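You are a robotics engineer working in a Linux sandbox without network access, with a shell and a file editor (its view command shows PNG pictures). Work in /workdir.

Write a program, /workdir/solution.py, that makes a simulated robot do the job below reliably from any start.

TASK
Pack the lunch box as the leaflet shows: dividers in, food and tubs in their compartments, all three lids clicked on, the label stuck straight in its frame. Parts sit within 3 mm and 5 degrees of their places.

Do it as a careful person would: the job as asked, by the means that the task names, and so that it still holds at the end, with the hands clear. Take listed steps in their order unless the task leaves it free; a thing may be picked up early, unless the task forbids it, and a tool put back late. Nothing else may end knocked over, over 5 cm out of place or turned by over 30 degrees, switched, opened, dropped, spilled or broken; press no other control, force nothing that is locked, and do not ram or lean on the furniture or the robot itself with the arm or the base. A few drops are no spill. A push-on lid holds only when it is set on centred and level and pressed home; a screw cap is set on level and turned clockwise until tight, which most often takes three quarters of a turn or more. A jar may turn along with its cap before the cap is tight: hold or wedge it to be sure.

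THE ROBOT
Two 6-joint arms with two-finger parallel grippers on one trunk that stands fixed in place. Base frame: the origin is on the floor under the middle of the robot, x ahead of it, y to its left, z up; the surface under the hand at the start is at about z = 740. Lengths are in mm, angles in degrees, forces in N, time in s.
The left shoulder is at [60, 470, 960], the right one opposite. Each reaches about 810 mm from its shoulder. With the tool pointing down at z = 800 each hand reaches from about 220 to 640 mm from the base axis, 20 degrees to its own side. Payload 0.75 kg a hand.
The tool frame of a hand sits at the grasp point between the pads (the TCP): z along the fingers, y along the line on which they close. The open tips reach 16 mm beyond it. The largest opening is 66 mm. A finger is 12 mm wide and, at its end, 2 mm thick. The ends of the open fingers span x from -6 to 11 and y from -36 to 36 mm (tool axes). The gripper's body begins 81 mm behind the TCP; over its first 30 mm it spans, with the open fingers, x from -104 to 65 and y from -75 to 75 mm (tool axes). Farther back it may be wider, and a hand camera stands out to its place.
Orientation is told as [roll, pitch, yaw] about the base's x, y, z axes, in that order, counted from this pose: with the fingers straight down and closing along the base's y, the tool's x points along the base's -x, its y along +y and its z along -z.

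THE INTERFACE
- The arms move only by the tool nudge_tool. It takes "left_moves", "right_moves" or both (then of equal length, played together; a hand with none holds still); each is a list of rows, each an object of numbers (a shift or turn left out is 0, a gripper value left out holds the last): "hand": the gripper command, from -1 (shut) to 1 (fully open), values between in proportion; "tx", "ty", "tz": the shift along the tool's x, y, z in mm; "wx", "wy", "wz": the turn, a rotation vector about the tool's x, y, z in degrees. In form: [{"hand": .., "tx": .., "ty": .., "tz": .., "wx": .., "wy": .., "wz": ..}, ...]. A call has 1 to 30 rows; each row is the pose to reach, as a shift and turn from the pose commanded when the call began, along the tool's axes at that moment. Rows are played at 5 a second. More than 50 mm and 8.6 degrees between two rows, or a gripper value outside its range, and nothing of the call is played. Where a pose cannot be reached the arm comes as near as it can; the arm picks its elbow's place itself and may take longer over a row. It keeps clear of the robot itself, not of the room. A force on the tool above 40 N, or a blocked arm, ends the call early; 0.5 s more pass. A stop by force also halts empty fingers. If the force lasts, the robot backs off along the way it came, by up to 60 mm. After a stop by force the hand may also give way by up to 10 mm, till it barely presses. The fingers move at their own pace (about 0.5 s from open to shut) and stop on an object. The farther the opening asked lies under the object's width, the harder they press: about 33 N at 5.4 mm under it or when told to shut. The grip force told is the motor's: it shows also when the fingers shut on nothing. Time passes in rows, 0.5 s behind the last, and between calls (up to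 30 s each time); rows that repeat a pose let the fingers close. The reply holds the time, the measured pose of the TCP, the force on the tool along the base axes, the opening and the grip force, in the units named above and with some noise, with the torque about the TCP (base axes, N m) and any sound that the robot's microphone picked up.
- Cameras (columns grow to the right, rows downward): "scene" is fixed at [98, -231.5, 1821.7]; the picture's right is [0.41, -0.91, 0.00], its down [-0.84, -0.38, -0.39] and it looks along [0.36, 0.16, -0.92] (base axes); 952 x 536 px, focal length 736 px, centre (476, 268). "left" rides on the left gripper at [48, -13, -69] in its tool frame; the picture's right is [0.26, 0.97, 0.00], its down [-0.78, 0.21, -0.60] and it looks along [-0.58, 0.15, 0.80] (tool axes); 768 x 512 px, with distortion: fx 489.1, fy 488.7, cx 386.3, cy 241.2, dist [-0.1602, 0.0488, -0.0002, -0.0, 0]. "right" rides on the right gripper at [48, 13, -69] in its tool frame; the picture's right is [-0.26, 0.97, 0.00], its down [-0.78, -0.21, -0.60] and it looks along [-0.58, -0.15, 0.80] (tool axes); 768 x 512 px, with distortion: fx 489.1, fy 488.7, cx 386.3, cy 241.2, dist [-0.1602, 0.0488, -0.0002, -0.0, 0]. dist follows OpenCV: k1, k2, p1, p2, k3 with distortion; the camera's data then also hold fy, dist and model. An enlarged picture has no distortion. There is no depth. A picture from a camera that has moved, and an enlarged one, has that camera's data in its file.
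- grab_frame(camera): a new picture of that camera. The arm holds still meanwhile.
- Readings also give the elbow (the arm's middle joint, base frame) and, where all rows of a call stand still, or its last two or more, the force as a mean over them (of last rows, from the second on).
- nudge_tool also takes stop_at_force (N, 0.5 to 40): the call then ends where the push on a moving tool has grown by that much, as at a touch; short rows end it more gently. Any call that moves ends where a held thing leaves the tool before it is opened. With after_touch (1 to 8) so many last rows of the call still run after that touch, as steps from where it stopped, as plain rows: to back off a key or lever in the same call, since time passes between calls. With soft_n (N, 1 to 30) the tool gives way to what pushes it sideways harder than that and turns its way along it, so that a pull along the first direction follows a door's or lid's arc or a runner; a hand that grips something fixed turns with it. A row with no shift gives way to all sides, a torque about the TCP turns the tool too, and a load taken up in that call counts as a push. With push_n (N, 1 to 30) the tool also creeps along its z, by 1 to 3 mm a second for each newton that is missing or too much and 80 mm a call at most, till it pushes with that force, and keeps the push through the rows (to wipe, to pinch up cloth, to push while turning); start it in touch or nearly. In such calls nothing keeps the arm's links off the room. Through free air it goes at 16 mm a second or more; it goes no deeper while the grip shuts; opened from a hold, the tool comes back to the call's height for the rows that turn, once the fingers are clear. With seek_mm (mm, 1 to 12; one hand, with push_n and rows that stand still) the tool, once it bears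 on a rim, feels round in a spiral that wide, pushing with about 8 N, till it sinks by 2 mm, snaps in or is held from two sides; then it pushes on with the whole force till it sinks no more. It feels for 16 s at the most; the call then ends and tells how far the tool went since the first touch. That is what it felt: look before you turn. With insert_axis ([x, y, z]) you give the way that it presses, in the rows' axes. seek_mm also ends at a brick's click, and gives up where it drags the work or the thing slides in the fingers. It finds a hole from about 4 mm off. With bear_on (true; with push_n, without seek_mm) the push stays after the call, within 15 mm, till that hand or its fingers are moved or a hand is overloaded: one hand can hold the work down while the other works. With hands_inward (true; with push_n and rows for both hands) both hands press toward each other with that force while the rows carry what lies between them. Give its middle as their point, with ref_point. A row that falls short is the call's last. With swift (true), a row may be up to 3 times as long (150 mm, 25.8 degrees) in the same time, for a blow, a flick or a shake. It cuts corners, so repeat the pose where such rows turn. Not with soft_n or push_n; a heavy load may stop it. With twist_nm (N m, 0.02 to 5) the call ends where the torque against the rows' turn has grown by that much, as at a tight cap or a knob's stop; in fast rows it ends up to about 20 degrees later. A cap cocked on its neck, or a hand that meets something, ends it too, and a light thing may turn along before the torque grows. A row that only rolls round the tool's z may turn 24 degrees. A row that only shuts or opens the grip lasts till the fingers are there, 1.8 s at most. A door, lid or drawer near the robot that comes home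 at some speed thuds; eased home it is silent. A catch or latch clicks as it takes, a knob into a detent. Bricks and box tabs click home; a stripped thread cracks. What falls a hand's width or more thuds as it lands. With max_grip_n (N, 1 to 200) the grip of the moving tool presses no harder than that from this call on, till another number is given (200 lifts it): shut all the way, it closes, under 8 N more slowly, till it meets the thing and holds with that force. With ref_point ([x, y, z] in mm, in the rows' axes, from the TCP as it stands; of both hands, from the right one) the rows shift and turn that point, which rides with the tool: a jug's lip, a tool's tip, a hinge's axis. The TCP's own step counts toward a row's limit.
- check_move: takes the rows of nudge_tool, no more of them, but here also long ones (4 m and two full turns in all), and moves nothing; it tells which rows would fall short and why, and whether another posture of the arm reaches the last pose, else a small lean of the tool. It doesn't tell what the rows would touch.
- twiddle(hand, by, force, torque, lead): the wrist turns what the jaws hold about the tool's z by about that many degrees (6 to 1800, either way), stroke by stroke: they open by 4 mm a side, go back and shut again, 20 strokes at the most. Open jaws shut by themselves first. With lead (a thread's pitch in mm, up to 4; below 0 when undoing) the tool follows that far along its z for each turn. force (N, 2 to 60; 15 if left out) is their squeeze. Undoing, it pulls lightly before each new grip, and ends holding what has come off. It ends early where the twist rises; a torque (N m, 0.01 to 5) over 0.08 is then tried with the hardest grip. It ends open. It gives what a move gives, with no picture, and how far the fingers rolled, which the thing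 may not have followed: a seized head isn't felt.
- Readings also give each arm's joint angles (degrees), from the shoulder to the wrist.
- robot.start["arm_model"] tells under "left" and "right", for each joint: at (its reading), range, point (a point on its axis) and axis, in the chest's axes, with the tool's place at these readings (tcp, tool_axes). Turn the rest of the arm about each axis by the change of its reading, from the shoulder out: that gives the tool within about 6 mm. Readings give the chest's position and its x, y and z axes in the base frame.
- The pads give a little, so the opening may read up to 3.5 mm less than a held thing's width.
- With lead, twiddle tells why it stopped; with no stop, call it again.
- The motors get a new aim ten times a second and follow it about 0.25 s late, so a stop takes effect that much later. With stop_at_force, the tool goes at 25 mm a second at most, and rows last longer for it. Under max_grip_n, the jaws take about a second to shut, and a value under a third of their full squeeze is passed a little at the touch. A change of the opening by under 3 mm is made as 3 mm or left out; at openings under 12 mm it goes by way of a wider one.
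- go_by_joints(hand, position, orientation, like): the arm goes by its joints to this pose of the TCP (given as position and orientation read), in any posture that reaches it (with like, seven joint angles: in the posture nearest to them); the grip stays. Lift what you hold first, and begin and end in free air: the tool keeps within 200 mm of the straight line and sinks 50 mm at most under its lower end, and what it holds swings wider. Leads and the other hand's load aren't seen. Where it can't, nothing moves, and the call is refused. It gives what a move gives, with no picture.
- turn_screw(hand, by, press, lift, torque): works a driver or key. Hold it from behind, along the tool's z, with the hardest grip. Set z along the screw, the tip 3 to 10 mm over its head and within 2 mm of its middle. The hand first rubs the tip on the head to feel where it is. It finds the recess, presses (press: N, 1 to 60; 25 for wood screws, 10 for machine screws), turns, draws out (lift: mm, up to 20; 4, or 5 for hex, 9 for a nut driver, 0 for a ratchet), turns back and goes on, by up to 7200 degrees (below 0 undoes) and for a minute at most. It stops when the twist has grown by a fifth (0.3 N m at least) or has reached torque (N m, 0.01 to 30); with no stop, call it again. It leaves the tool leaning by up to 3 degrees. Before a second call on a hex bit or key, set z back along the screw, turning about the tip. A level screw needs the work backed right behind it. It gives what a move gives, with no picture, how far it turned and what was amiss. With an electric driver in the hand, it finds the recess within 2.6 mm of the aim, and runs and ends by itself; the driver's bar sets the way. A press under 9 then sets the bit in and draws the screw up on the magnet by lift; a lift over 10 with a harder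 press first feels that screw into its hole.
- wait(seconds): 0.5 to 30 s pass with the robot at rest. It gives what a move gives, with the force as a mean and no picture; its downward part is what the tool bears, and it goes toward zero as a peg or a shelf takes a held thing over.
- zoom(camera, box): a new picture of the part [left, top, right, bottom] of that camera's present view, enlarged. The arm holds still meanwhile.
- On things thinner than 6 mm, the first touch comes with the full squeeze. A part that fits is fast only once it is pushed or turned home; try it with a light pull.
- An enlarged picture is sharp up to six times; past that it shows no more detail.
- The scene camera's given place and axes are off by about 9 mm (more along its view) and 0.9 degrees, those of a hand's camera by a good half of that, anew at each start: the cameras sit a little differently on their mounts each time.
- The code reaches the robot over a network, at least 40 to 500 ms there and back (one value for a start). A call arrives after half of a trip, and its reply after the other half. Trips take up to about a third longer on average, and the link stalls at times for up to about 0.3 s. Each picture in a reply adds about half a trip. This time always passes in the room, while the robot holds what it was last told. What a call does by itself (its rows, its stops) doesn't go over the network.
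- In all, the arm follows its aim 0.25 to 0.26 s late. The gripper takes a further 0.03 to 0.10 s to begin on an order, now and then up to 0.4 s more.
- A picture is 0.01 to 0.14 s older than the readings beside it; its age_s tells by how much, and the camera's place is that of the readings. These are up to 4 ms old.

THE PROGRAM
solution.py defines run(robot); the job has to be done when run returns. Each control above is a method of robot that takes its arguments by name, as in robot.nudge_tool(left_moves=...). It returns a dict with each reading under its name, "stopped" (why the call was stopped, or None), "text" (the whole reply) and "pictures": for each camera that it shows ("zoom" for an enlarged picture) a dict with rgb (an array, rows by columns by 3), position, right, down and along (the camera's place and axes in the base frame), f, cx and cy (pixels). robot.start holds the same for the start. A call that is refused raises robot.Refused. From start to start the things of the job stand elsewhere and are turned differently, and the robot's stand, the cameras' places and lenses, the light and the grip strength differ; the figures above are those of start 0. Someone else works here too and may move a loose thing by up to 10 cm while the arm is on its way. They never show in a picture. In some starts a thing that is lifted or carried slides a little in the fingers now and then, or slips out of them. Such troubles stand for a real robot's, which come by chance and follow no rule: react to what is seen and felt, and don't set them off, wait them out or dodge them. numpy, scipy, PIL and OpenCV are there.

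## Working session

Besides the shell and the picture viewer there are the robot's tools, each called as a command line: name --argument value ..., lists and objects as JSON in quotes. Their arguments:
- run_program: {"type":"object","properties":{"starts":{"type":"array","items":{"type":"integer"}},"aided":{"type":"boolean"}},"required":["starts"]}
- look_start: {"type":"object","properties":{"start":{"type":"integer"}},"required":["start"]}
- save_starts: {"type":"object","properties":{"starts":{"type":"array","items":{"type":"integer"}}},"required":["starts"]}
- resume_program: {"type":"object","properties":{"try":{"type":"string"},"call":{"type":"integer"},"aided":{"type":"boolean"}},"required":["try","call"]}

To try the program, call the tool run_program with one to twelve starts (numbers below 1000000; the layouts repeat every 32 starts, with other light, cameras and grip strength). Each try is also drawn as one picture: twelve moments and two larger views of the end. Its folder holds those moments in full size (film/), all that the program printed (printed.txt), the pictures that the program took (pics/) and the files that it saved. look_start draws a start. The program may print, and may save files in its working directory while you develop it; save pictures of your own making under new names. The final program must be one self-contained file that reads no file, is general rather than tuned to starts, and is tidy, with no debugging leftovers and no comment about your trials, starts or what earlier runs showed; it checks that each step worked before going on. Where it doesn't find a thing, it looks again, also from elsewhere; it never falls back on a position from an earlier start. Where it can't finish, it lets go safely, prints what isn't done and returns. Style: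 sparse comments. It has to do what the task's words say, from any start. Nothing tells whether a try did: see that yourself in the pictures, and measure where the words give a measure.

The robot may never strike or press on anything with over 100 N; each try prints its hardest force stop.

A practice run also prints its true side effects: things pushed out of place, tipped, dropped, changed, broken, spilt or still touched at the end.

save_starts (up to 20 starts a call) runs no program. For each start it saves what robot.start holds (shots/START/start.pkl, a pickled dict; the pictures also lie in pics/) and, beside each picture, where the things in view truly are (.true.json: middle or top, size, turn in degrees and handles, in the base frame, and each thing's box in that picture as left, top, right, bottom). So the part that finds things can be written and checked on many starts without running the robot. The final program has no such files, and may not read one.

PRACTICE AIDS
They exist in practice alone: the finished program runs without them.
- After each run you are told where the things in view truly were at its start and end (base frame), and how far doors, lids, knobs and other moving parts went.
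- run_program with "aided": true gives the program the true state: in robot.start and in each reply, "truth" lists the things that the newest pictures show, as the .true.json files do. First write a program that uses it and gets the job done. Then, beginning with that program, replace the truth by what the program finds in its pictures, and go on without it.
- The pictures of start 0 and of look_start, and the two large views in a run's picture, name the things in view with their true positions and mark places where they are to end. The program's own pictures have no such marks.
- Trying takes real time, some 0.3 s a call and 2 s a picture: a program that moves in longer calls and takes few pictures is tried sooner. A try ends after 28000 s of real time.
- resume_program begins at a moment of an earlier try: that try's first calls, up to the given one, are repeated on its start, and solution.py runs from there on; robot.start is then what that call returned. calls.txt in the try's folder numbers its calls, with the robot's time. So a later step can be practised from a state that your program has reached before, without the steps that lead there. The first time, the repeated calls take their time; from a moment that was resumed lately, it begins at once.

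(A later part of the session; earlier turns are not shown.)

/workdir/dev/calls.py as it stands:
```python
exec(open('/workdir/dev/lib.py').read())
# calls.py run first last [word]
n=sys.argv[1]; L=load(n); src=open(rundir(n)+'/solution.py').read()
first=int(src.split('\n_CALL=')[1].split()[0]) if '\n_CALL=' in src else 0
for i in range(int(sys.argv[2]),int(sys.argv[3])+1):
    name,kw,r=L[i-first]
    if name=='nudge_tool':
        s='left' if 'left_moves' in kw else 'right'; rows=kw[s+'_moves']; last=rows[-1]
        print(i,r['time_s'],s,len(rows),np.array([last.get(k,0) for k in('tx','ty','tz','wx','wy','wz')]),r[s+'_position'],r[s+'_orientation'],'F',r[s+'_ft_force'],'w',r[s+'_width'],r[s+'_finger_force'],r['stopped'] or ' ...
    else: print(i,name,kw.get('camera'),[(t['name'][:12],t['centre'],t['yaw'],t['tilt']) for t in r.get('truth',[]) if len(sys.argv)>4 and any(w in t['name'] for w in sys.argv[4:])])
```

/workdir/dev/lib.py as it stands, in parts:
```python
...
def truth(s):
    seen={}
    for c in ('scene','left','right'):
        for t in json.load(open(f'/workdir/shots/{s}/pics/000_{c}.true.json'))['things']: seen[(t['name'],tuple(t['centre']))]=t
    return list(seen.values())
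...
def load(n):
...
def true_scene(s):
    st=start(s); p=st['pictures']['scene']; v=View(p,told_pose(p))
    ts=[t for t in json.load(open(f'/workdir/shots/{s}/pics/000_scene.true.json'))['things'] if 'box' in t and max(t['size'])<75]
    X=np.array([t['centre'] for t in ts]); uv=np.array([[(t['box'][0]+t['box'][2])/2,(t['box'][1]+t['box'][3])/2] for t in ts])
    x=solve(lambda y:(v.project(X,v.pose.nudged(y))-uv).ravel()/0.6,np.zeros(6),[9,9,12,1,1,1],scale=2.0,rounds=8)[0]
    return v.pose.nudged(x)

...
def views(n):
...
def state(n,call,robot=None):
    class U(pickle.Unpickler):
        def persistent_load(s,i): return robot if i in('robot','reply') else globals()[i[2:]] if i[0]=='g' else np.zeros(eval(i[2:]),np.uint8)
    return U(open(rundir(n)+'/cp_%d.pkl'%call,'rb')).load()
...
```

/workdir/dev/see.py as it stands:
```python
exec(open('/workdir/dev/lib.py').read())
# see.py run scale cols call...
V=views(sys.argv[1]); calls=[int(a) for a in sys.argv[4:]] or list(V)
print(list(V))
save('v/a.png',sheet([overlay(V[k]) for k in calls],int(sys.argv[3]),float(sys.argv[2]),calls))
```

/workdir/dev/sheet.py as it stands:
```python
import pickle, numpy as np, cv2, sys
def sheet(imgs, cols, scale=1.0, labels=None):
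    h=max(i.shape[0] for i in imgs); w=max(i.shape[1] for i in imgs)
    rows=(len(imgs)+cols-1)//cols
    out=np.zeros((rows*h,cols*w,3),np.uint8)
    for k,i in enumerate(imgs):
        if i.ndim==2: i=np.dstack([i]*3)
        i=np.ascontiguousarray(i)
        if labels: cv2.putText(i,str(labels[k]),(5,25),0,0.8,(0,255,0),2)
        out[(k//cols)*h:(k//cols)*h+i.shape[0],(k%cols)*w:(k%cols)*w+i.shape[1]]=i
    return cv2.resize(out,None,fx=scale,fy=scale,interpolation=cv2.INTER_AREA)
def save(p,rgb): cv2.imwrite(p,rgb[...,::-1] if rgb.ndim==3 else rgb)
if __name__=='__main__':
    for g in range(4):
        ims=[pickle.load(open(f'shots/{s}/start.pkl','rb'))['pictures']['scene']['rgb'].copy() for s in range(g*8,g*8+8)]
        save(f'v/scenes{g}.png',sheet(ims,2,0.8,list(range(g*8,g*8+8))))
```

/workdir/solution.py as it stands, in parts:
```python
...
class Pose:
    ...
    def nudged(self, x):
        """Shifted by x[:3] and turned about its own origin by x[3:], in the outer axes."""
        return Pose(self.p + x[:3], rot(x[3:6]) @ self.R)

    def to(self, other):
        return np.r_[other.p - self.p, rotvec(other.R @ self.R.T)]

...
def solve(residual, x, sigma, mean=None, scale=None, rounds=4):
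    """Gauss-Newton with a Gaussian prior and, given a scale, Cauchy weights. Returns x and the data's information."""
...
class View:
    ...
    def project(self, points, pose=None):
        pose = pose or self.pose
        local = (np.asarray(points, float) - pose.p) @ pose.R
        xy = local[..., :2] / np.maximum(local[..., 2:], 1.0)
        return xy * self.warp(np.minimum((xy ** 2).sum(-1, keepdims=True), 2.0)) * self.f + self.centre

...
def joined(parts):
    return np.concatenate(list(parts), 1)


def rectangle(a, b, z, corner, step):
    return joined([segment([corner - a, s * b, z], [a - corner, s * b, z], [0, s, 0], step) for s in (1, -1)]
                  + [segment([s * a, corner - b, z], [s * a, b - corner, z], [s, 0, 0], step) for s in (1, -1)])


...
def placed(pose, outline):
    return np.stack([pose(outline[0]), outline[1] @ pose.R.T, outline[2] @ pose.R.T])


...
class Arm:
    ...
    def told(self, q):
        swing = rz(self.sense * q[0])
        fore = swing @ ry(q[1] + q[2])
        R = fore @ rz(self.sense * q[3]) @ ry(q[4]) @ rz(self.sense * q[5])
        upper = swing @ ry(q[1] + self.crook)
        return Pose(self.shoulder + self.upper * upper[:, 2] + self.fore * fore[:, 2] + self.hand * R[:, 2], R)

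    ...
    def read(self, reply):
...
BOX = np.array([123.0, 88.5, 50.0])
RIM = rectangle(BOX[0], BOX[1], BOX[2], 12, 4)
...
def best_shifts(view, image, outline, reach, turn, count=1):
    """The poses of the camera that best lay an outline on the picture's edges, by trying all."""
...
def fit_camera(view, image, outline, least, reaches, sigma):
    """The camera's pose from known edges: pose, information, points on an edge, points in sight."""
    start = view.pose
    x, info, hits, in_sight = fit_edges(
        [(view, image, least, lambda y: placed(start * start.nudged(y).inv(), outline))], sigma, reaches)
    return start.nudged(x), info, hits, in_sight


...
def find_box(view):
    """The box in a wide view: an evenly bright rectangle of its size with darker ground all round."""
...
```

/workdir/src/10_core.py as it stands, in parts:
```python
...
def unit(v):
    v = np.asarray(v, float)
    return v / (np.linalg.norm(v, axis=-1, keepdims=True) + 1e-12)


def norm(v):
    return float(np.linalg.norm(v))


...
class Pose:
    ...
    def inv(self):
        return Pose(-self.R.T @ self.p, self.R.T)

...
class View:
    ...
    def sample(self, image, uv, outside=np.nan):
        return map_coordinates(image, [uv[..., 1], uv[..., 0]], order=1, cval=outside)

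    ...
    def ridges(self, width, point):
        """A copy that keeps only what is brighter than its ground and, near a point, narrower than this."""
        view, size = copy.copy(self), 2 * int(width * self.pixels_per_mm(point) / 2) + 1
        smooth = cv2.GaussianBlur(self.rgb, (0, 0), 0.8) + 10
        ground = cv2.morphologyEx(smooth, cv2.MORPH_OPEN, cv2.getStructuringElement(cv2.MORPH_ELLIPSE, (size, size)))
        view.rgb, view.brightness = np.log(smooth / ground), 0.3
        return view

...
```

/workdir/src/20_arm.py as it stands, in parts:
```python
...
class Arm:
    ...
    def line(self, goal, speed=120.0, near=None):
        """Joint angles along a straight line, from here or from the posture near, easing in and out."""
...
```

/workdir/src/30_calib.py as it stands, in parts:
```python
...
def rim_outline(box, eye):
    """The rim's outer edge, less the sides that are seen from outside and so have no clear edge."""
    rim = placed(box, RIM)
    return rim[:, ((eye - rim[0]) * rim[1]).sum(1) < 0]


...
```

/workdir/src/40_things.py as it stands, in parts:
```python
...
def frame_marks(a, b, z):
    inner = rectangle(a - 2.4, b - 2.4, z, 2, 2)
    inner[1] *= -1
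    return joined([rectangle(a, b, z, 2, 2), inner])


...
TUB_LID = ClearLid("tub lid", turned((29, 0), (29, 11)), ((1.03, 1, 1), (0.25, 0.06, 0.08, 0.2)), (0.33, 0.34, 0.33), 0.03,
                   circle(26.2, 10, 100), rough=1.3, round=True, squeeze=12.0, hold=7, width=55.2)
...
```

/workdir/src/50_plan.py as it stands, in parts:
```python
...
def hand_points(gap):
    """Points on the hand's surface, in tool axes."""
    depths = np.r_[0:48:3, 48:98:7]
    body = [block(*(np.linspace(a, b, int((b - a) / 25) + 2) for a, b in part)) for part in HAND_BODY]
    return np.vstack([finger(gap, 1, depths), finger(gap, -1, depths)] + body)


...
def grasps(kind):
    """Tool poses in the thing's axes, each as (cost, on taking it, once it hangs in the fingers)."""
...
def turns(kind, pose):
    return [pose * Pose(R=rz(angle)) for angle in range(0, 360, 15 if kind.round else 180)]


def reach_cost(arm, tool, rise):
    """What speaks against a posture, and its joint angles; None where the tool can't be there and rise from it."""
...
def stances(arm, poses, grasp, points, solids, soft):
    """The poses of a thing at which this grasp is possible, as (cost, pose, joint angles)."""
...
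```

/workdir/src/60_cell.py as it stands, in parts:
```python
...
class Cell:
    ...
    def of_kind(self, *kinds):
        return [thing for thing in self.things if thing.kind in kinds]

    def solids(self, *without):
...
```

View /workdir/v/a.png

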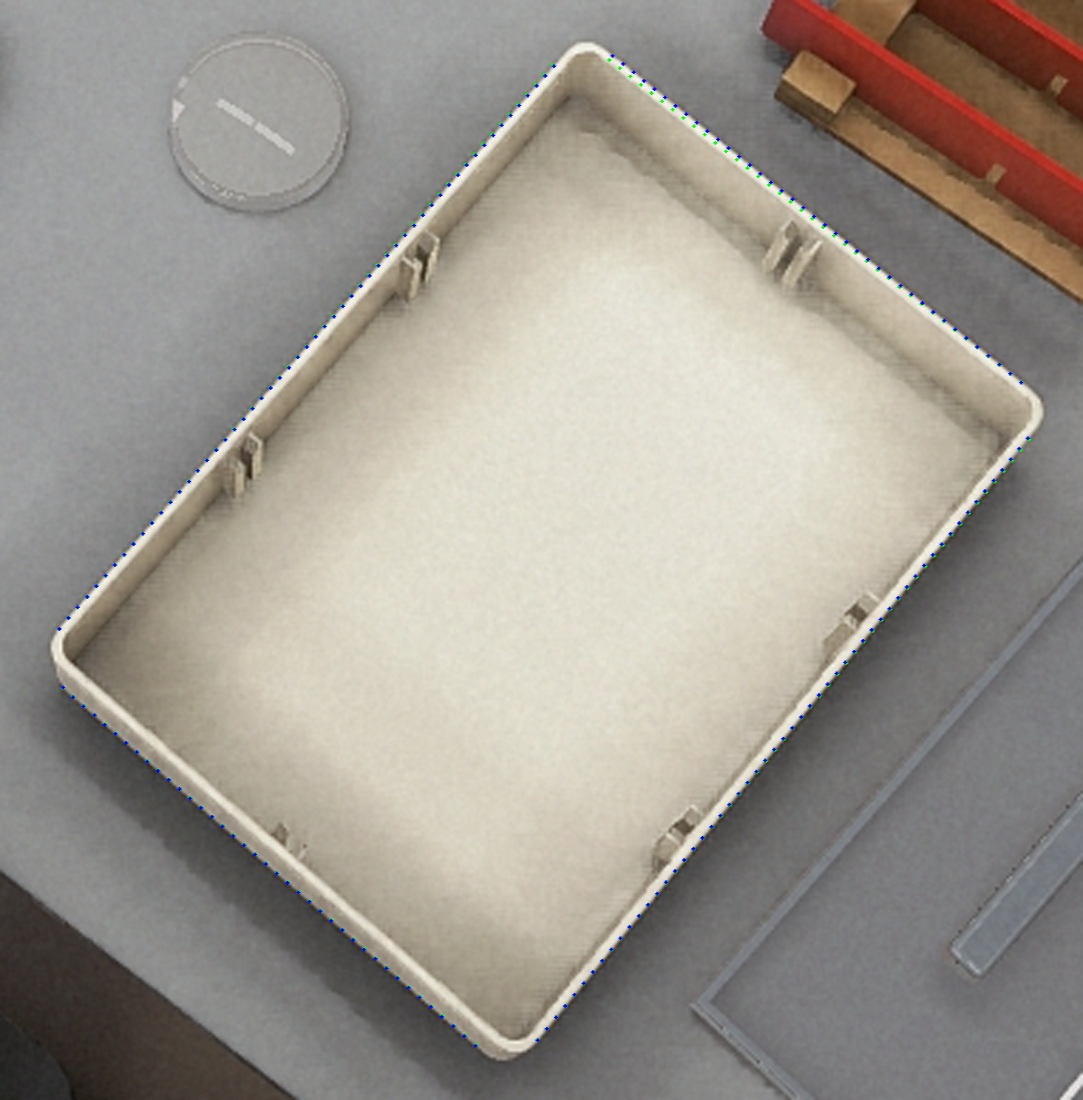

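```bash
cd /workdir; cat > dev/t_scene.py <<'E'
exec(open('/workdir/dev/lib.py').read())
INNER = rectangle(BOX[0]-3, BOX[1]-3, BOX[2], 12, 4)*[[[1]],[[-1]],[[1]]]
def outline(box,eye,mode):
    o,i=placed(box,RIM),placed(box,INNER)
    if mode==0: return o
    hid=((eye-o[0])*o[1]).sum(1)>0; hin=((eye-i[0])*i[1]).sum(1)<0
    if mode==1: return joined([o[:,~hid],i[:,hin]])
    if mode==2: return joined([o[:,~hid],i])
done=set(); ims=[]
for d in sorted(glob.glob('runs/0[1-3]*'))[::-1]:
    s=d.split('start')[1]; n=d[5:]
    if s in done or not os.path.exists(d+'/views.pkl') or '_CALL=' in open(d+'/solution.py').read(): continue
    try: V=views(n); L=load(n)
    except Exception as e: continue
    if 4 not in V or 3 not in V or not V[4].truth: continue
    done.add(s); w=V[3]; v=V[4]; told=v.pose
    box=find_box(w)
    ts=[t for t in w.truth if 'box' in t and max(t['size'])<75]
    X=np.array([t['centre'] for t in ts]); uv=np.array([[(t['box'][0]+t['box'][2])/2,(t['box'][1]+t['box'][3])/2] for t in ts])
    tp=told.nudged(solve(lambda y:(w.project(X,told.nudged(y))-uv).ravel()/0.6,np.zeros(6),[9,9,12,1,1,1],scale=2.0,rounds=8)[0])
    out=[]
    for mode in (0,1,2):
        v.pose=told; rim=outline(box,told.p,mode)
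        v.pose=best_shifts(v,v.grey,rim,48,3.0)[0]
        pose,_,hits,ins=fit_camera(v,v.grey,rim,2,(12,6,3,2,2),[9,9,16,.5,.5,.7])
        e=tp.to(pose); out.append('%5.1f %5.2f %5.2f %d/%d'%(e[2],e[3],e[4],hits,ins))
    print(s.ljust(3),tp.to(told)[2:5],' | '.join(out))
E
python3 dev/t_scene.py
```

```text
Traceback (most recent call last):
  File "/workdir/dev/t_scene.py", line 20, in <module>
    tp=told.nudged(solve(lambda y:(w.project(X,told.nudged(y))-uv).ravel()/0.6,np.zeros(6),[9,9,12,1,1,1],scale=2.0,rounds=8)[0])
                   ~~~~~^^^^^^^^^^^^^^^^^^^^^^^^^^^^^^^^^^^^^^^^^^^^^^^^^^^^^^^^^^^^^^^^^^^^^^^^^^^^^^^^^^^^^^^^^^^^^^^^^^^^^
  File "<string>", line 117, in solve
  File "/workdir/dev/t_scene.py", line 20, in <lambda>
    tp=told.nudged(solve(lambda y:(w.project(X,told.nudged(y))-uv).ravel()/0.6,np.zeros(6),[9,9,12,1,1,1],scale=2.0,rounds=8)[0])
                                   ~~~~~~~~~^^^^^^^^^^^^^^^^^^
  File "<string>", line 170, in project
ValueError: operands could not be broadcast together with shapes (0,) (3,) 
```

```bash
cd /workdir; python3 - <<'E'
exec(open('/workdir/dev/lib.py').read())
L=load('038_start46'); print(L[3][2]['truth'][0]); print(L[0][2]['truth'][0]); print(os.listdir('runs/038_start46/pics')[:8])
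for d in sorted(glob.glob('runs/*')):
    z=sorted(glob.glob(d+'/pics/00[0-9]_zoom.png'))
    if z: print(d[5:],end=' ')
E
```

```text
{'name': 'cream lunch box', 'centre': [418.0, -158.0, 765.0], 'size': [246.0, 177.0, 50.0], 'yaw': -4.0, 'tilt': 0, 'foot_top_z': [740.0, 790.0]}
{'name': 'cream lunch box', 'centre': [418.0, -158.0, 765.0], 'size': [246.0, 177.0, 50.0], 'yaw': -4.0, 'tilt': 0, 'foot_top_z': [740.0, 790.0]}
['149_right.json', '139_right.png', '075_zoom.png', '015_right.json', '080_zoom.png', '068_left.json', '148_zoom.png', '138_zoom.json']
003_start0 007_start2 012_start13 012_start2 012_start25 014_start2 020_start0 020_start13 020_start5 033_start2 033_start31 037_start0 037_start2 037_start31 037_start8 038_start0 038_start2 038_start31 038_start37 038_start46 038_start8 
```

save_starts --starts '[37,46]'

```text
shots/37: start.pkl, pics/000_scene.true.json, pics/000_right.true.json, pics/000_left.true.json
shots/46: start.pkl, pics/000_scene.true.json, pics/000_right.true.json, pics/000_left.true.json
```

```bash
cd /workdir; python3 - <<'E'
s=open('dev/t_scene.py').read()
a=s.index("    ts=[t for"); b=s.index("    out=[]")
s=s[:a]+"    tp=true_scene(s)\n"+s[b:]
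s=s.replace("if 4 not in V or 3 not in V or not V[4].truth: continue","k=sorted(V)[:2]\n    if k[0]>5: continue").replace("w=V[3]; v=V[4]","w=V[k[0]]; v=V[k[1]]").replace("runs/0[1-3]*","runs/0*")
open('dev/t_scene.py','w').write(s)
E
python3 dev/t_scene.py
```

```text
8   [-11.45  -0.63  -1.2 ]  -0.3 -0.38 -0.22 188/190 |   0.1 -0.40 -0.12 188/188 |  -3.0 -0.50 -0.38 334/335
46  [12.21  0.75 -0.57]  -3.3  2.20  1.37 176/190 |  -0.7  0.25 -0.17 188/188 |  -2.5  0.17 -0.30 334/335
37  [ 0.22 -0.51 -0.49]  -2.7 -0.28 -0.71 187/190 |  -2.1 -0.17 -0.37 189/189 |  -3.8 -0.08 -0.42 318/318
31  [5.76 0.38 0.17]  -5.8 -0.01 -0.99 189/190 |  -4.3  0.14 -0.55 189/189 |  -5.3  0.08 -0.58 318/318
2   [-11.92  -0.48  -1.02]  -2.9 -0.04 -0.70 190/190 |  -3.7  0.15 -0.93 172/189 |  -5.0  0.21 -1.09 243/318
0   [-8.97 -0.46 -0.77]  -5.0  0.10 -0.68 190/190 |  -3.2  0.21 -0.27 189/189 |  -4.8  0.25 -0.30 318/318
5   [-16.85   0.21  -0.12]   0.8 -0.10 -0.46 190/190 |  -1.8  0.12 -0.97 153/189 |  -3.5  0.17 -1.13 223/318
13  [-14.18  -0.74  -0.27]  -4.1 -0.20 -0.66 190/190 |  -4.5 -0.34 -0.73 136/189 |  -8.2 -0.34 -0.96 202/318
25  [-12.69  -0.15  -1.35]  -3.9  0.29 -0.49 188/190 |  -9.1  1.39 -0.24 153/187 | -10.9  0.99 -0.68 214/279
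```

```bash
cd /workdir; python3 - <<'E'
s=open('dev/t_scene.py').read()
s=s[:s.index("    out=[]")]+'''
    v.pose=told; rim=rim_outline(box,told.p)
    v.pose=best_shifts(v,v.grey,placed(box,RIM),48,3.0)[0]
    v.pose=fit_camera(v,v.grey,placed(box,RIM),2,(12,6),[9,9,16,.5,.5,.7])[0]
    v.pose=fit_camera(v,v.grey,outline(box,told.p,1 if s=='46' else 0),2,(6,3,2,2),[9,9,16,.5,.5,.7])[0]
    ds=np.arange(-14,14.01,0.25); row=[]
    for ax,sg in ((0,1),(0,-1),(1,1),(1,-1)):
        t=np.linspace(-0.8,0.8,60)*BOX[1-ax]; P=np.zeros((len(ds),60,3)); P[...,ax]=sg*(BOX[ax]+ds[:,None]); P[...,1-ax]=t; P[...,2]=50
        prof=np.median(v.sample(v.grey,v.project(box(P))),1)
        e=box.inv()(v.pose.p); out=(sg*e[ax]-BOX[ax])/(e[2]-50)*50
        im=np.full((130,len(ds)*2,3),255,np.uint8)
        for d in (-3,0,out if out>0 else out-3): cv2.line(im,(int((d+14)*8),0),(int((d+14)*8),130),(200,200,200) if d in(-3,0) else (255,150,150))
        cv2.polylines(im,[np.int32(np.c_[np.arange(len(ds))*2,130-(np.nan_to_num(prof)-50)*0.63])],False,(0,0,0),1,cv2.LINE_AA)
        cv2.putText(im,'%s %.1f'%(s,out),(2,120),0,0.45,(0,0,255)); ims.append(im)
save('v/a.png',sheet(ims,4,1.0))
'''
open('dev/t_prof.py','w').write(s)
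E
python3 dev/t_prof.py
```

```text
(no output)
```

View /workdir/v/a.png

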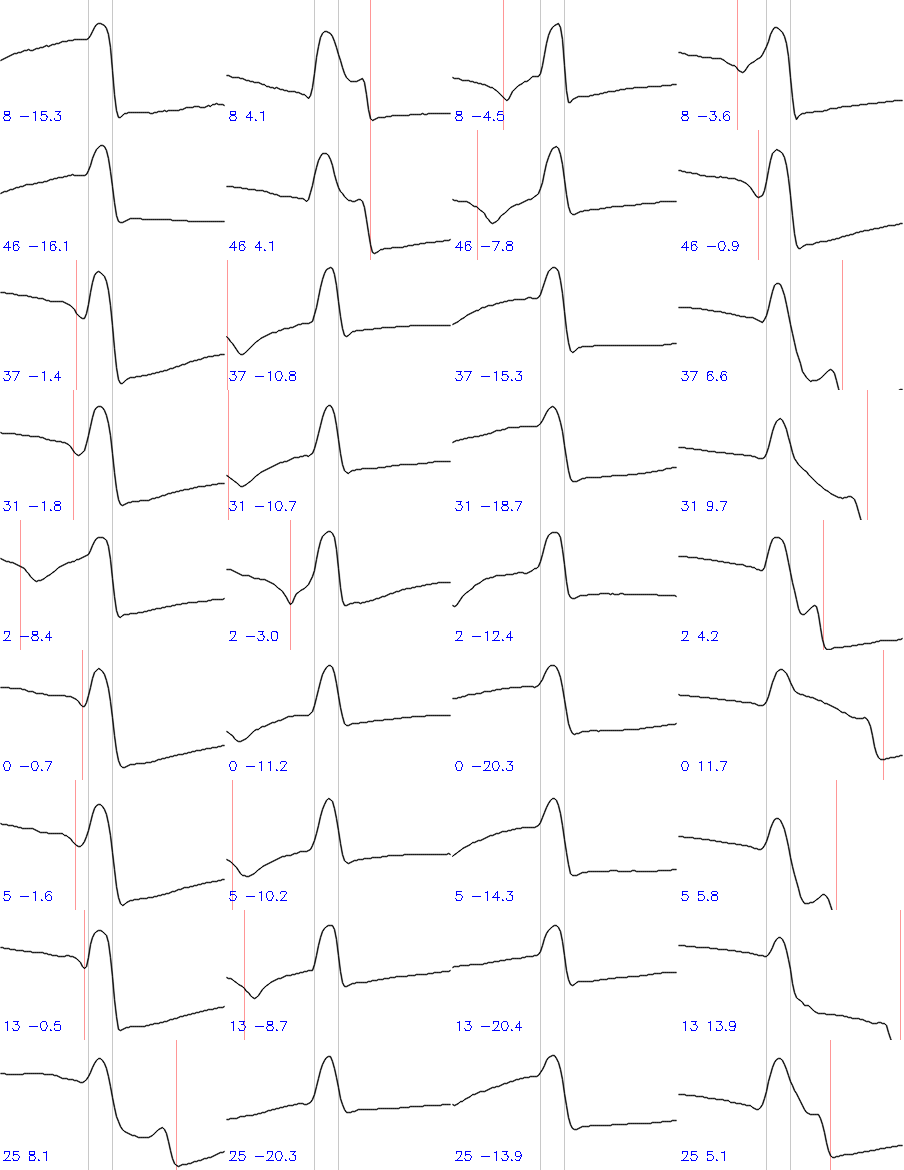

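```bash
cd /workdir; python3 - <<'E'
s=open('dev/t_scene.py').read()
s=s[:s.index("    out=[]")]+'''
    out=[]; r=v.ridges(5,box.p)
    for mode in (0,1,2):
        v.pose=told; rim=placed(box,RIM); both=placed(box,frame_marks(BOX[0]-0.3,BOX[1]-0.3,50)); both=both[:,(np.abs(box.inv()(both[0]))[:,:2]<BOX[:2]-12).any(1)][:,::2]
        r.pose=told; r.grey=r.rgb.mean(2)*100
        r.pose=best_shifts(r,r.grey,both,48,3.0)[0]
        pose,_,hits,ins=fit_camera(r,r.grey,both,1,(12,6,3,2,2),[9,9,16,.5,.5,.7])
        if mode:
            v.pose=pose; o=rim if mode==1 else joined([rim_outline(box,told.p),both[:,((told.p-both[0])*unit((both[0]-box.p)*[1,1,0])).sum(1)>-1e9][:, :0]])
            if mode==1: pose,_,hits,ins=fit_camera(v,v.grey,rim,2,(2,2),[9,9,16,.5,.5,.7])
            else: v.pose=told.nudged(np.zeros(6)); pose=pose
        e=tp.to(pose); out.append('%5.1f %5.2f %5.2f %d/%d'%(e[2],e[3],e[4],hits,ins))
    print(s.ljust(3),tp.to(told)[2:5],' | '.join(out[:2]))
'''
open('dev/t_scene2.py','w').write(s)
E
python3 dev/t_scene2.py
```

```text
8   [-11.45  -0.63  -1.2 ]   0.3 -0.47 -0.19 375/375 |   0.7 -0.43 -0.03 189/190
46  [12.21  0.75 -0.57]  -0.2  0.03 -0.24 375/375 |  -0.1 -0.12 -0.30 190/190
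37  [ 0.22 -0.51 -0.49]  -3.6 -0.26 -0.99 375/375 |  -3.9 -0.11 -0.84 188/190
31  [5.76 0.38 0.17]  -5.4 -0.15 -1.02 375/375 |  -6.6 -0.12 -1.15 189/190
2   [-11.92  -0.48  -1.02]  -2.5  0.02 -0.79 375/375 |  -2.4  0.09 -0.63 190/190
0   [-8.97 -0.46 -0.77]  -4.0  0.19 -0.47 375/375 |  -5.1  0.15 -0.67 190/190
5   [-16.85   0.21  -0.12]   0.7 -0.20 -0.80 375/375 |   0.4 -0.18 -0.61 190/190
13  [-14.18  -0.74  -0.27]  -4.2 -0.15 -0.66 365/375 |  -5.0 -0.10 -0.73 190/190
25  [-12.69  -0.15  -1.35]  -2.0  0.19 -0.31 375/375 |  -2.5  0.25 -0.21 189/190
```

```bash
cd /workdir; awk '/checkpoint 21[0-9]/,/checkpoint 25[0-9]/' runs/038_start37/dev.txt | grep -v -E "sight|lies (long|short|croq)" | cut -c1-200; python3 dev/calls.py 038_start37 219 234 bite cream| cut -c1-250
```

```text
== checkpoint 212 t 496.3
[214] chicken bite right boxed cost 18.0 lean 0 [ 366.81 -287.89  744.  ] [ 62.18  35.94  96.88   0.97  48.24 -26.47] [ 29.58  24.47 118.76   0.97  37.83 -65.6 ]
[216]    spot [ 0.78 -0.72  0.  ]
[218]       lower [ 0.86 -1.1  -1.8  -0.46 -0.   -0.21] [-0.2 -0.6  2.5]
[221]    grip [ 1.27  1.25  1.45  0.13 -0.51  0.3 ] width 30.7 force 3.7
[224]    trim [ 0.46  0.41 -0.71 -0.03 -0.02 -0.04] 84 155
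[224]    in hand [-0.56 -0.1   0.58  0.    0.   -0.  ] fit 1.00 vis 0.55 [ 366.38 -285.24  801.11] -8.6 1.0 [([366.0, -290.0, 815.0], -93.0, 5)]
[227]       lower [-0.42  0.99  0.32  0.12 -0.15  0.52] [0.3 0.5 1.7]
[228]       lower [-0.63 -1.27 -0.33 -0.21  0.43  0.04] [-0.8  0.5  2.7]
[229]       lower [ 0.6   1.21  1.53  0.12 -0.32 -0.22] [-0.7 -0.9  7.7]
[230]    release [-0.27  0.39  1.31 -0.11 -0.05 -0.22] [-1.  -1.2  5.2]
[233]    lies rib True [-0.41 -1.32] 0.5 ('true', array([-0.9, -0.4, -0.4]), 1, 0)
[233]    lies chicken bite False [-0. -0.] 75.0 ('true', array([ -1.5, -13.5,   0.5]), -12, 0)
== checkpoint 233 t 539.9
[234] chicken bite right boxed cost 25.6 lean 20 [ 381.62 -285.63  744.  ] [ 17.93  22.61 126.22  40.63  31.39  74.84] [ 16.75  25.53 120.13  35.65  37.52  69.68]
[236]    trim [ 0.47  0.03 -0.56 -0.18 -0.17  0.03] 90 190
[240]       lower [-0.04 -1.31 -0.17 -0.24 -0.2   0.12] [ 1.2 -0.5  2.4]
[241]       lower [ 2.   -0.56  0.52 -0.33 -0.11  0.18] [-4.3 -1.3  2.5]
[242]       lower [-0.85 -0.43 -0.53 -0.04  0.01 -0.15] [0.9 0.  3.3]
[243]    grip [-1.57 -0.06 -0.86  0.05  0.1   0.08] width 31.3 force 2.6
[246]    trim [-0.21  0.65  0.19 -0.2  -0.17  0.08] 78 145
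[246]    in hand [ 0.21  0.13  0.24 -0.   -0.   -0.  ] fit 0.87 vis 0.44 [ 380.76 -285.75  804.06] 9.7 0.1 [([381.0, -293.0, 818.0], -85.0, 0)]
[248]       lower [-0.73 -0.23  0.22  0.11  0.29 -0.02] [ 1.1 -0.1  2.8]
[249]       lower [-0.25  0.19 -1.21 -0.06  0.09  0.06] [1.6 0.5 1.3]
[250]       lower [-0.74 -0.24  0.72 -0.16  0.1   0.3 ] [-2.6 -1.   5.4]
[251]    release [-0.06  0.39  1.82 -0.16  0.1   0.2 ] [-4.3 -0.5  3.3]
[255]    lies rib True [-0.57 -2.22] 0.2 ('true', array([-0.6, -1.8, -0.4]), 0, 0)
[255]    lies chicken bite False [0. 0.] -90.0 ('true', array([  0.4, -14.3,   0.5]), -9, 0)
== checkpoint 255 t 578.4
219 513.6 right 1 [ -5.93  -2.08 -11.08   0.69  -1.16   0.19] [263.7, -80.9, 762.3] [1.1, 1.2, 88.1] F [1.2, 0.1, -1.9] w 47.0 0.1  
220 514.7 right 1 [ 0.44 -2.17 -2.56  0.16 -0.22  0.13] [264.2, -79.4, 764.2] [1.0, 0.8, 88.0] F [1.1, 4.2, -3.8] w 47.0 0.1  
221 517.4 right 1 [0. 0. 0. 0. 0. 0.] [265.5, -78.6, 765.7] [0.6, 0.5, 88.3] F [1.6, 4.6, -0.4] w 30.7 3.7  
222 521.7 right 17 [ 212.17 -107.7   -61.92   -0.33   -0.66   -6.46] [366.1, -289.8, 827.9] [1.4, -1.2, 94.4] F [5.4, 2.9, -2.5] w 30.4 4.1  
223 zoom scene [('cream lunch ', [300.0, -239.0, 765.0], -85.0, 0), ('chicken bite', [366.0, -290.0, 814.0], -93.0, 5), ('chicken bite', [267.0, 139.0, 758.0], -84.0, 0), ('chicken bite', [274.0, 72.0, 758.0], -84.0, 0)]
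224 grab_frame right [('cream lunch ', [300.0, -239.0, 765.0], -85.0, 0), ('chicken bite', [366.0, -290.0, 815.0], -93.0, 5), ('chicken bite', [267.0, 139.0, 758.0], -84.0, 0), ('chicken bite', [274.0, 72.0, 758.0], -84.0, 0)]
225 524.1 right 2 [ 0.99  3.73 15.97 -0.93  1.16  0.01] [365.8, -291.2, 819.4] [1.4, -0.8, 94.5] F [0.5, -0.2, 1.4] w 30.4 4.1  
226 525.3 right 1 [-0.31 -1.68 -6.09  0.93 -0.12 -1.04] [365.2, -291.9, 819.1] [1.3, -0.1, 95.4] F [4.6, 1.1, -4.0] w 30.4 3.7  
227 526.9 right 4 [ 3.65  0.31 22.05 -0.92  0.26  1.78] [366.0, -291.7, 803.9] [1.1, -0.3, 95.0] F [0.3, 0.5, 1.7] w 30.4 3.9  
228 528.6 right 4 [ 1.15 -0.78 15.56 -0.02  0.18  0.21] [365.8, -294.0, 787.8] [1.7, 0.0, 94.5] F [-0.8, 0.5, 2.7] w 30.4 4.0  
229 530.3 right 4 [-3.28  0.52 15.3   0.26  0.   -0.53] [367.2, -291.7, 774.1] [0.9, -0.2, 94.2] F [-0.7, -0.9, 7.7] w 30.4 3.4  
230 531.4 right 1 [ 2.91  0.15  1.2  -0.35  0.11  0.36] [366.3, -292.5, 772.4] [1.2, 0.0, 94.2] F [-1.0, -1.2, 5.2] w 30.4 3.5  
231 533.4 right 1 [0. 0. 0. 0. 0. 0.] [365.9, -292.1, 772.2] [1.3, 0.0, 94.3] F [-1.1, 0.4, -0.5] w 37.4 0.0  
232 539.9 right 28 [ 229.65  110.45 -299.07    1.78   -2.63  109.57] [277.9, -529.0, 1066.1] [0.9, 0.0, -15.1] F [1.7, -0.3, -2.5] w 37.4 0.0  
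233 zoom scene [('cream lunch ', [311.0, -241.0, 765.0], -82.0, 0), ('chicken bite', [367.0, -293.0, 758.0], -94.0, 0), ('chicken bite', [267.0, 139.0, 758.0], -84.0, 0), ('chicken bite', [274.0, 72.0, 758.0], -84.0, 0)]
234 zoom scene [('cream lunch ', [311.0, -241.0, 765.0], -82.0, 0), ('chicken bite', [367.0, -293.0, 758.0], -94.0, 0), ('chicken bite', [267.0, 139.0, 758.0], -84.0, 0), ('chicken bite', [274.0, 72.0, 758.0], -84.0, 0)]
```

```bash
cd /workdir; cat dev/t_plan.py; sed -n 281,290p src/60_cell.py; python3 - <<'E'
exec(open('/workdir/dev/lib.py').read())
for s in range(32):
    T=truth(s); b=[t for t in T if 'cream lunch' in t['name']][0]
    far=lambda t:min(norm(np.array(t['centre'][:2])-[60,sg*470]) for sg in(1,-1))
    print(s,b['centre'][:2],b['yaw'],[(t['name'][:5],t['centre'][:2],int(far(t))) for t in T if any(w in t['name'] for w in('round tub','radish','sauce','bite','roll','croq','rib')) and far(t)>620 and abs(t['centre'][1])<520])
E
```

```text
exec(open('/workdir/dev/lib.py').read())
import time
NAMES={'long divider':LONG,'short divider':SHORT,'small croquette':CROQUETTE,'glazed rib':RIB,'rice roll slice':ROLL,'chicken bite':BITE,'radish tub':RADISH,'sauce tub':SAUCE,'round tub lid':TUB_LID,'lunch box label':LABEL}
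def cell(s):
    c=Job(Still(start(s)),leaflet()); T=truth(s)
    b=[t for t in T if 'cream' in t['name']][0]; c.box.put(standing(*b['centre'][:2],TABLE,wrap(b['yaw']+90,180)-90)); c.home=c.box.pose.p
    for t in T:
        k=NAMES.get(t['name'])
        if k:
            th=[x for x in c.of_kind(k) if not x.pose]
            if th: th[0].put(standing(*t['centre'][:2],t['foot_top_z'][0],t['yaw']))
    c.furnish(); return c
if __name__=='__main__':
  for s in map(int,sys.argv[1:]):
    c=cell(s); print('start',s,c.box.pose.p,c.box.pose.yaw)
    for th in c.things[:12]:
        if not th.pose: continue
        t0=time.time(); goal=c.box.pose*th.place
        out=''
        for nm,st in (('direct',th.pose),('from mid',standing(330,c.box.pose.p[1]+170,TABLE,45))):
            p=best_plan(c.arms,th.kind,st,goal,c.solids(th) if nm=='direct' else [x for x in c.solids(*[t for t in c.things if not t.box]) if x.half[2]!=6],c.leaflet)
            if p:
                tool=p.end*p.hanging; room=clearance([tool],hand_points(min(66,grip_width(th.kind)+4)),c.solids(th))[0]
                out+=' | %s %-5s cost %4.1f lean %2.0f roll %3.0f h %.0f room %.1f'%(nm,p.arm.side,p.cost,180-p.taking.tilt,np.degrees(np.arcsin(p.taking.R[2,1])),p.taking(PAD)[2],room)
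            else: out+=' | %s none'%nm+' '*45
        print('  %-13s %.1fs'%(th.kind.name,time.time()-t0),out); th.put(goal,c.box)
    for th in c.things[3:12]:
        out=''
        for d in ((0,3,0),(3,0,0),(0,-3,0),(-3,0,0)):
            p=best_plan(c.arms,th.kind,c.box.pose*th.place.shifted(d),c.box.pose*th.place,c.solids(th),c.leaflet,(4,2.5))
            out+=' | none' if not p else ' | %s %4.1f gap+%.1f roll %3.0f h%.0f'%(p.arm.side[0],p.cost,(p.gap-grip_width(th.kind))/2,np.degrees(np.arcsin(p.taking.R[2,1])),p.taking(PAD)[2])
        print('  regrasp %-13s'%th.kind.name,out)
            self.tray = standing(*centre, TABLE, angle + 90 * (size[0] < size[1]))
        dividers = [thing.pose for thing in self.of_kind(LONG, SHORT) if thing.pose]
        if dividers:
            middle = np.mean([pose.p for pose in dividers], 0)
            self.fixtures.append(Solid(standing(*middle[:2], TABLE, dividers[0].yaw), 72, 50, 17))
            back = max(pose.p[0] for pose in dividers) + 60
            self.leaflet = [Solid(Pose([back, middle[1], TABLE], ry(15)) * Pose([50, 0, 0]), 50, 270, 320)]
        label = self.of_kind(LABEL)[0]
        if label.pose:
            if label.pose.R[0, 1] < 0:
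0 [429.0, -148.0] -93.0 [('radis', [718.0, 197.0], 712), ('round', [609.0, 66.0], 681)]
1 [331.0, -161.0] -104.0 [('round', [534.0, -22.0], 652)]
2 [348.0, -179.0] -86.0 []
3 [380.0, -140.0] -99.0 [('sauce', [561.0, 46.0], 656), ('round', [672.0, 137.0], 696)]
4 [316.0, -143.0] -82.0 []
5 [299.0, -238.0] -85.0 [('radis', [622.0, 123.0], 660), ('round', [488.0, 2.0], 634)]
6 [335.0, -204.0] 92.0 [('radis', [652.0, 77.0], 710), ('sauce', [536.0, 20.0], 655)]
7 [362.0, -85.0] -103.0 [('radis', [543.0, 24.0], 657), ('round', [610.0, 113.0], 655), ('round', [680.0, 216.0], 670)]
8 [366.0, -174.0] -8.0 [('sauce', [579.0, 37.0], 675), ('round', [733.0, 214.0], 720)]
9 [376.0, -109.0] 82.0 [('round', [658.0, 197.0], 657)]
10 [297.0, -54.0] -83.0 []
11 [419.0, -227.0] 104.0 [('radis', [560.0, 102.0], 620), ('sauce', [526.0, -31.0], 640), ('round', [654.0, 102.0], 698)]
12 [342.0, -215.0] -88.0 [('sauce', [530.0, -7.0], 659)]
13 [301.0, -120.0] -101.0 [('radis', [540.0, 58.0], 632), ('sauce', [656.0, 165.0], 669)]
14 [418.0, -158.0] -4.0 [('round', [477.0, -8.0], 622), ('round', [696.0, 220.0], 683)]
15 [357.0, -255.0] -91.0 [('radis', [547.0, 33.0], 654)]
16 [359.0, -168.0] 175.0 [('round', [553.0, 88.0], 623)]
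17 [382.0, -129.0] -91.0 [('radis', [529.0, 55.0], 626), ('round', [621.0, 29.0], 713), ('round', [694.0, 167.0], 702)]
18 [456.0, -185.0] -89.0 [('radis', [523.0, -4.0], 656), ('sauce', [581.0, 90.0], 644), ('round', [631.0, -43.0], 713)]
19 [345.0, -5.0] 90.0 [('round', [695.0, 310.0], 654)]
20 [344.0, -178.0] -100.0 [('radis', [510.0, -39.0], 623), ('sauce', [555.0, 74.0], 633), ('round', [660.0, 151.0], 679)]
21 [371.0, -240.0] -174.0 [('round', [595.0, -12.0], 704), ('round', [605.0, 97.0], 660)]
22 [383.0, -81.0] -92.0 [('radis', [564.0, 52.0], 654), ('round', [666.0, 270.0], 638)]
23 [323.0, -86.0] -79.0 [('sauce', [569.0, -2.0], 691)]
24 [364.0, -117.0] -90.0 [('round', [515.0, -19.0], 640), ('round', [568.0, 92.0], 633)]
25 [363.0, -167.0] -86.0 [('round', [527.0, 24.0], 645), ('round', [655.0, 223.0], 644)]
26 [409.0, -237.0] -106.0 [('sauce', [554.0, -38.0], 656), ('round', [638.0, 55.0], 711), ('round', [634.0, 159.0], 652)]
27 [380.0, -212.0] -90.0 [('sauce', [610.0, 95.0], 665), ('round', [532.0, -40.0], 638)]
28 [445.0, -180.0] -94.0 [('round', [665.0, 98.0], 710)]
29 [358.0, -126.0] -90.0 [('radis', [545.0, 1.0], 674), ('sauce', [708.0, 229.0], 691)]
30 [334.0, -187.0] -81.0 [('round', [605.0, 157.0], 628), ('round', [527.0, 1.0], 661)]
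31 [313.0, -39.0] -91.0 []
```

```bash
cd /workdir; tail -32 runs/038_start8/dev.txt | grep -v -E "^  |lies" | cut -c1-160; cat > dev/t_relay.py <<'E'
exec(open('/workdir/dev/lib.py').read())
n=sys.argv[1]; call=int(sys.argv[2]); V=views(n); c=state(n,call); v=V[int(sys.argv[3])]
c.scene=lambda *a:v
print(c.right.upper,c.right.fore,c.right.hand,c.right.limits.tolist())
for t in c.of_kind(TUB_LID):
    print(t.pose.p, [norm((t.pose.p-a.shoulder)[:2]) for a in c.arms])
    for cost,taking,hanging in grasps(TUB_LID):
        st=stances(c.left,turns(TUB_LID,t.pose),taking,hand_points(66),c.solids(t),c.leaflet)
        print(' %.1f lean %.0f'%(cost,180-taking.tilt),len(st),sorted([round(e[0],1) for e in st])[:3], len([1 for p in turns(TUB_LID,t.pose) if reach_cost(c.left,p*taking,65)]))
E
python3 dev/t_relay.py 038_start8 437 439; python3 dev/see.py 038_start8 0.6 2 438 439 >/dev/null
```

```text
[437]       sight chicken bite [ 475.29 -123.51  744.03] 0.0 score 0.66 fit 0.94 vis 0.83 like 0.91 [([474.0, -125.0, 758.0], -21.0, 0)]
[437]       sight chicken bite [ 451.94 -157.25  744.03] 0.0 score 0.66 fit 0.94 vis 1.00 like 0.79 [([451.0, -159.0, 758.0], -126.0, 0)]
[437]       sight rice roll [ 279.98 -222.56  743.98] 0.0 score 0.73 fit 1.00 vis 1.00 like 0.67 [([279.0, -224.0, 755.0], -108.0, 0)]
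[437]       sight rice roll [ 285.68 -182.78  743.98] 0.0 score 0.74 fit 1.00 vis 1.00 like 0.72 [([285.0, -184.0, 755.0], -99.0, 0)]
[437]       sight radish tub [ 362.69 -213.33  744.  ] -0.0 score 0.56 fit 1.00 vis 1.00 like 0.42 [([362.0, -215.0, 759.0], 25.0, 0)]
[437]       sight sauce tub [ 442.11 -224.65  744.02] -0.0 score 0.82 fit 1.00 vis 1.00 like 0.92 [([441.0, -226.0, 759.0], -82.0, 0)]
== checkpoint 437 t 824.4
[438]       sight tub lid [734.2  214.93 740.  ] -0.0 score 0.66 fit 0.60 vis 1.00 like 0.83 [([733.0, 214.0, 745.0], -175.0, 0)]
FAILED the tub lid can't be brought to its place
Traceback (most recent call last):
<run_path>.Failed: the tub lid can't be brought to its place
real 878 s, cpu 80 s, sim 824.4
305.8484265122186 300.04754623225966 199.65332454031412 [[-175.0, 175.0], [-104.0, 70.0], [2.0, 178.0], [-175.0, 175.0], [-105.0, 126.0], [-175.0, 175.0]]
[734.9  215.11 740.  ] [961.6981450851264, 721.432232966791]
 0.0 lean 0 0 [] 0
 0.9 lean 10 0 [] 0
 0.9 lean 10 0 [] 0
 2.8 lean 20 0 [] 0
 2.8 lean 20 0 [] 0
 5.5 lean 30 0 [] 0
 5.5 lean 30 0 [] 0
 9.1 lean 40 0 [] 0
 9.1 lean 40 0 [] 0
[600.21 275.51 740.  ] [920.6600421277569, 574.1556539889496]
 0.0 lean 0 22 [np.float64(1.8), np.float64(1.8), np.float64(1.8)] 22
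 0.9 lean 10 17 [np.float64(0.3), np.float64(0.3), np.float64(0.4)] 17
 0.9 lean 10 14 [np.float64(1.2), np.float64(1.3), np.float64(1.3)] 14
 2.8 lean 20 14 [np.float64(0.0), np.float64(0.0), np.float64(0.0)] 14
 2.8 lean 20 13 [np.float64(0.5), np.float64(0.6), np.float64(0.7)] 13
 5.5 lean 30 12 [np.float64(0.0), np.float64(0.1), np.float64(0.3)] 12
 5.5 lean 30 12 [np.float64(0.6), np.float64(0.6), np.float64(0.6)] 12
 9.1 lean 40 10 [np.float64(1.0), np.float64(1.0), np.float64(1.2)] 10
 9.1 lean 40 10 [np.float64(0.7), np.float64(0.9), np.float64(1.0)] 10
```

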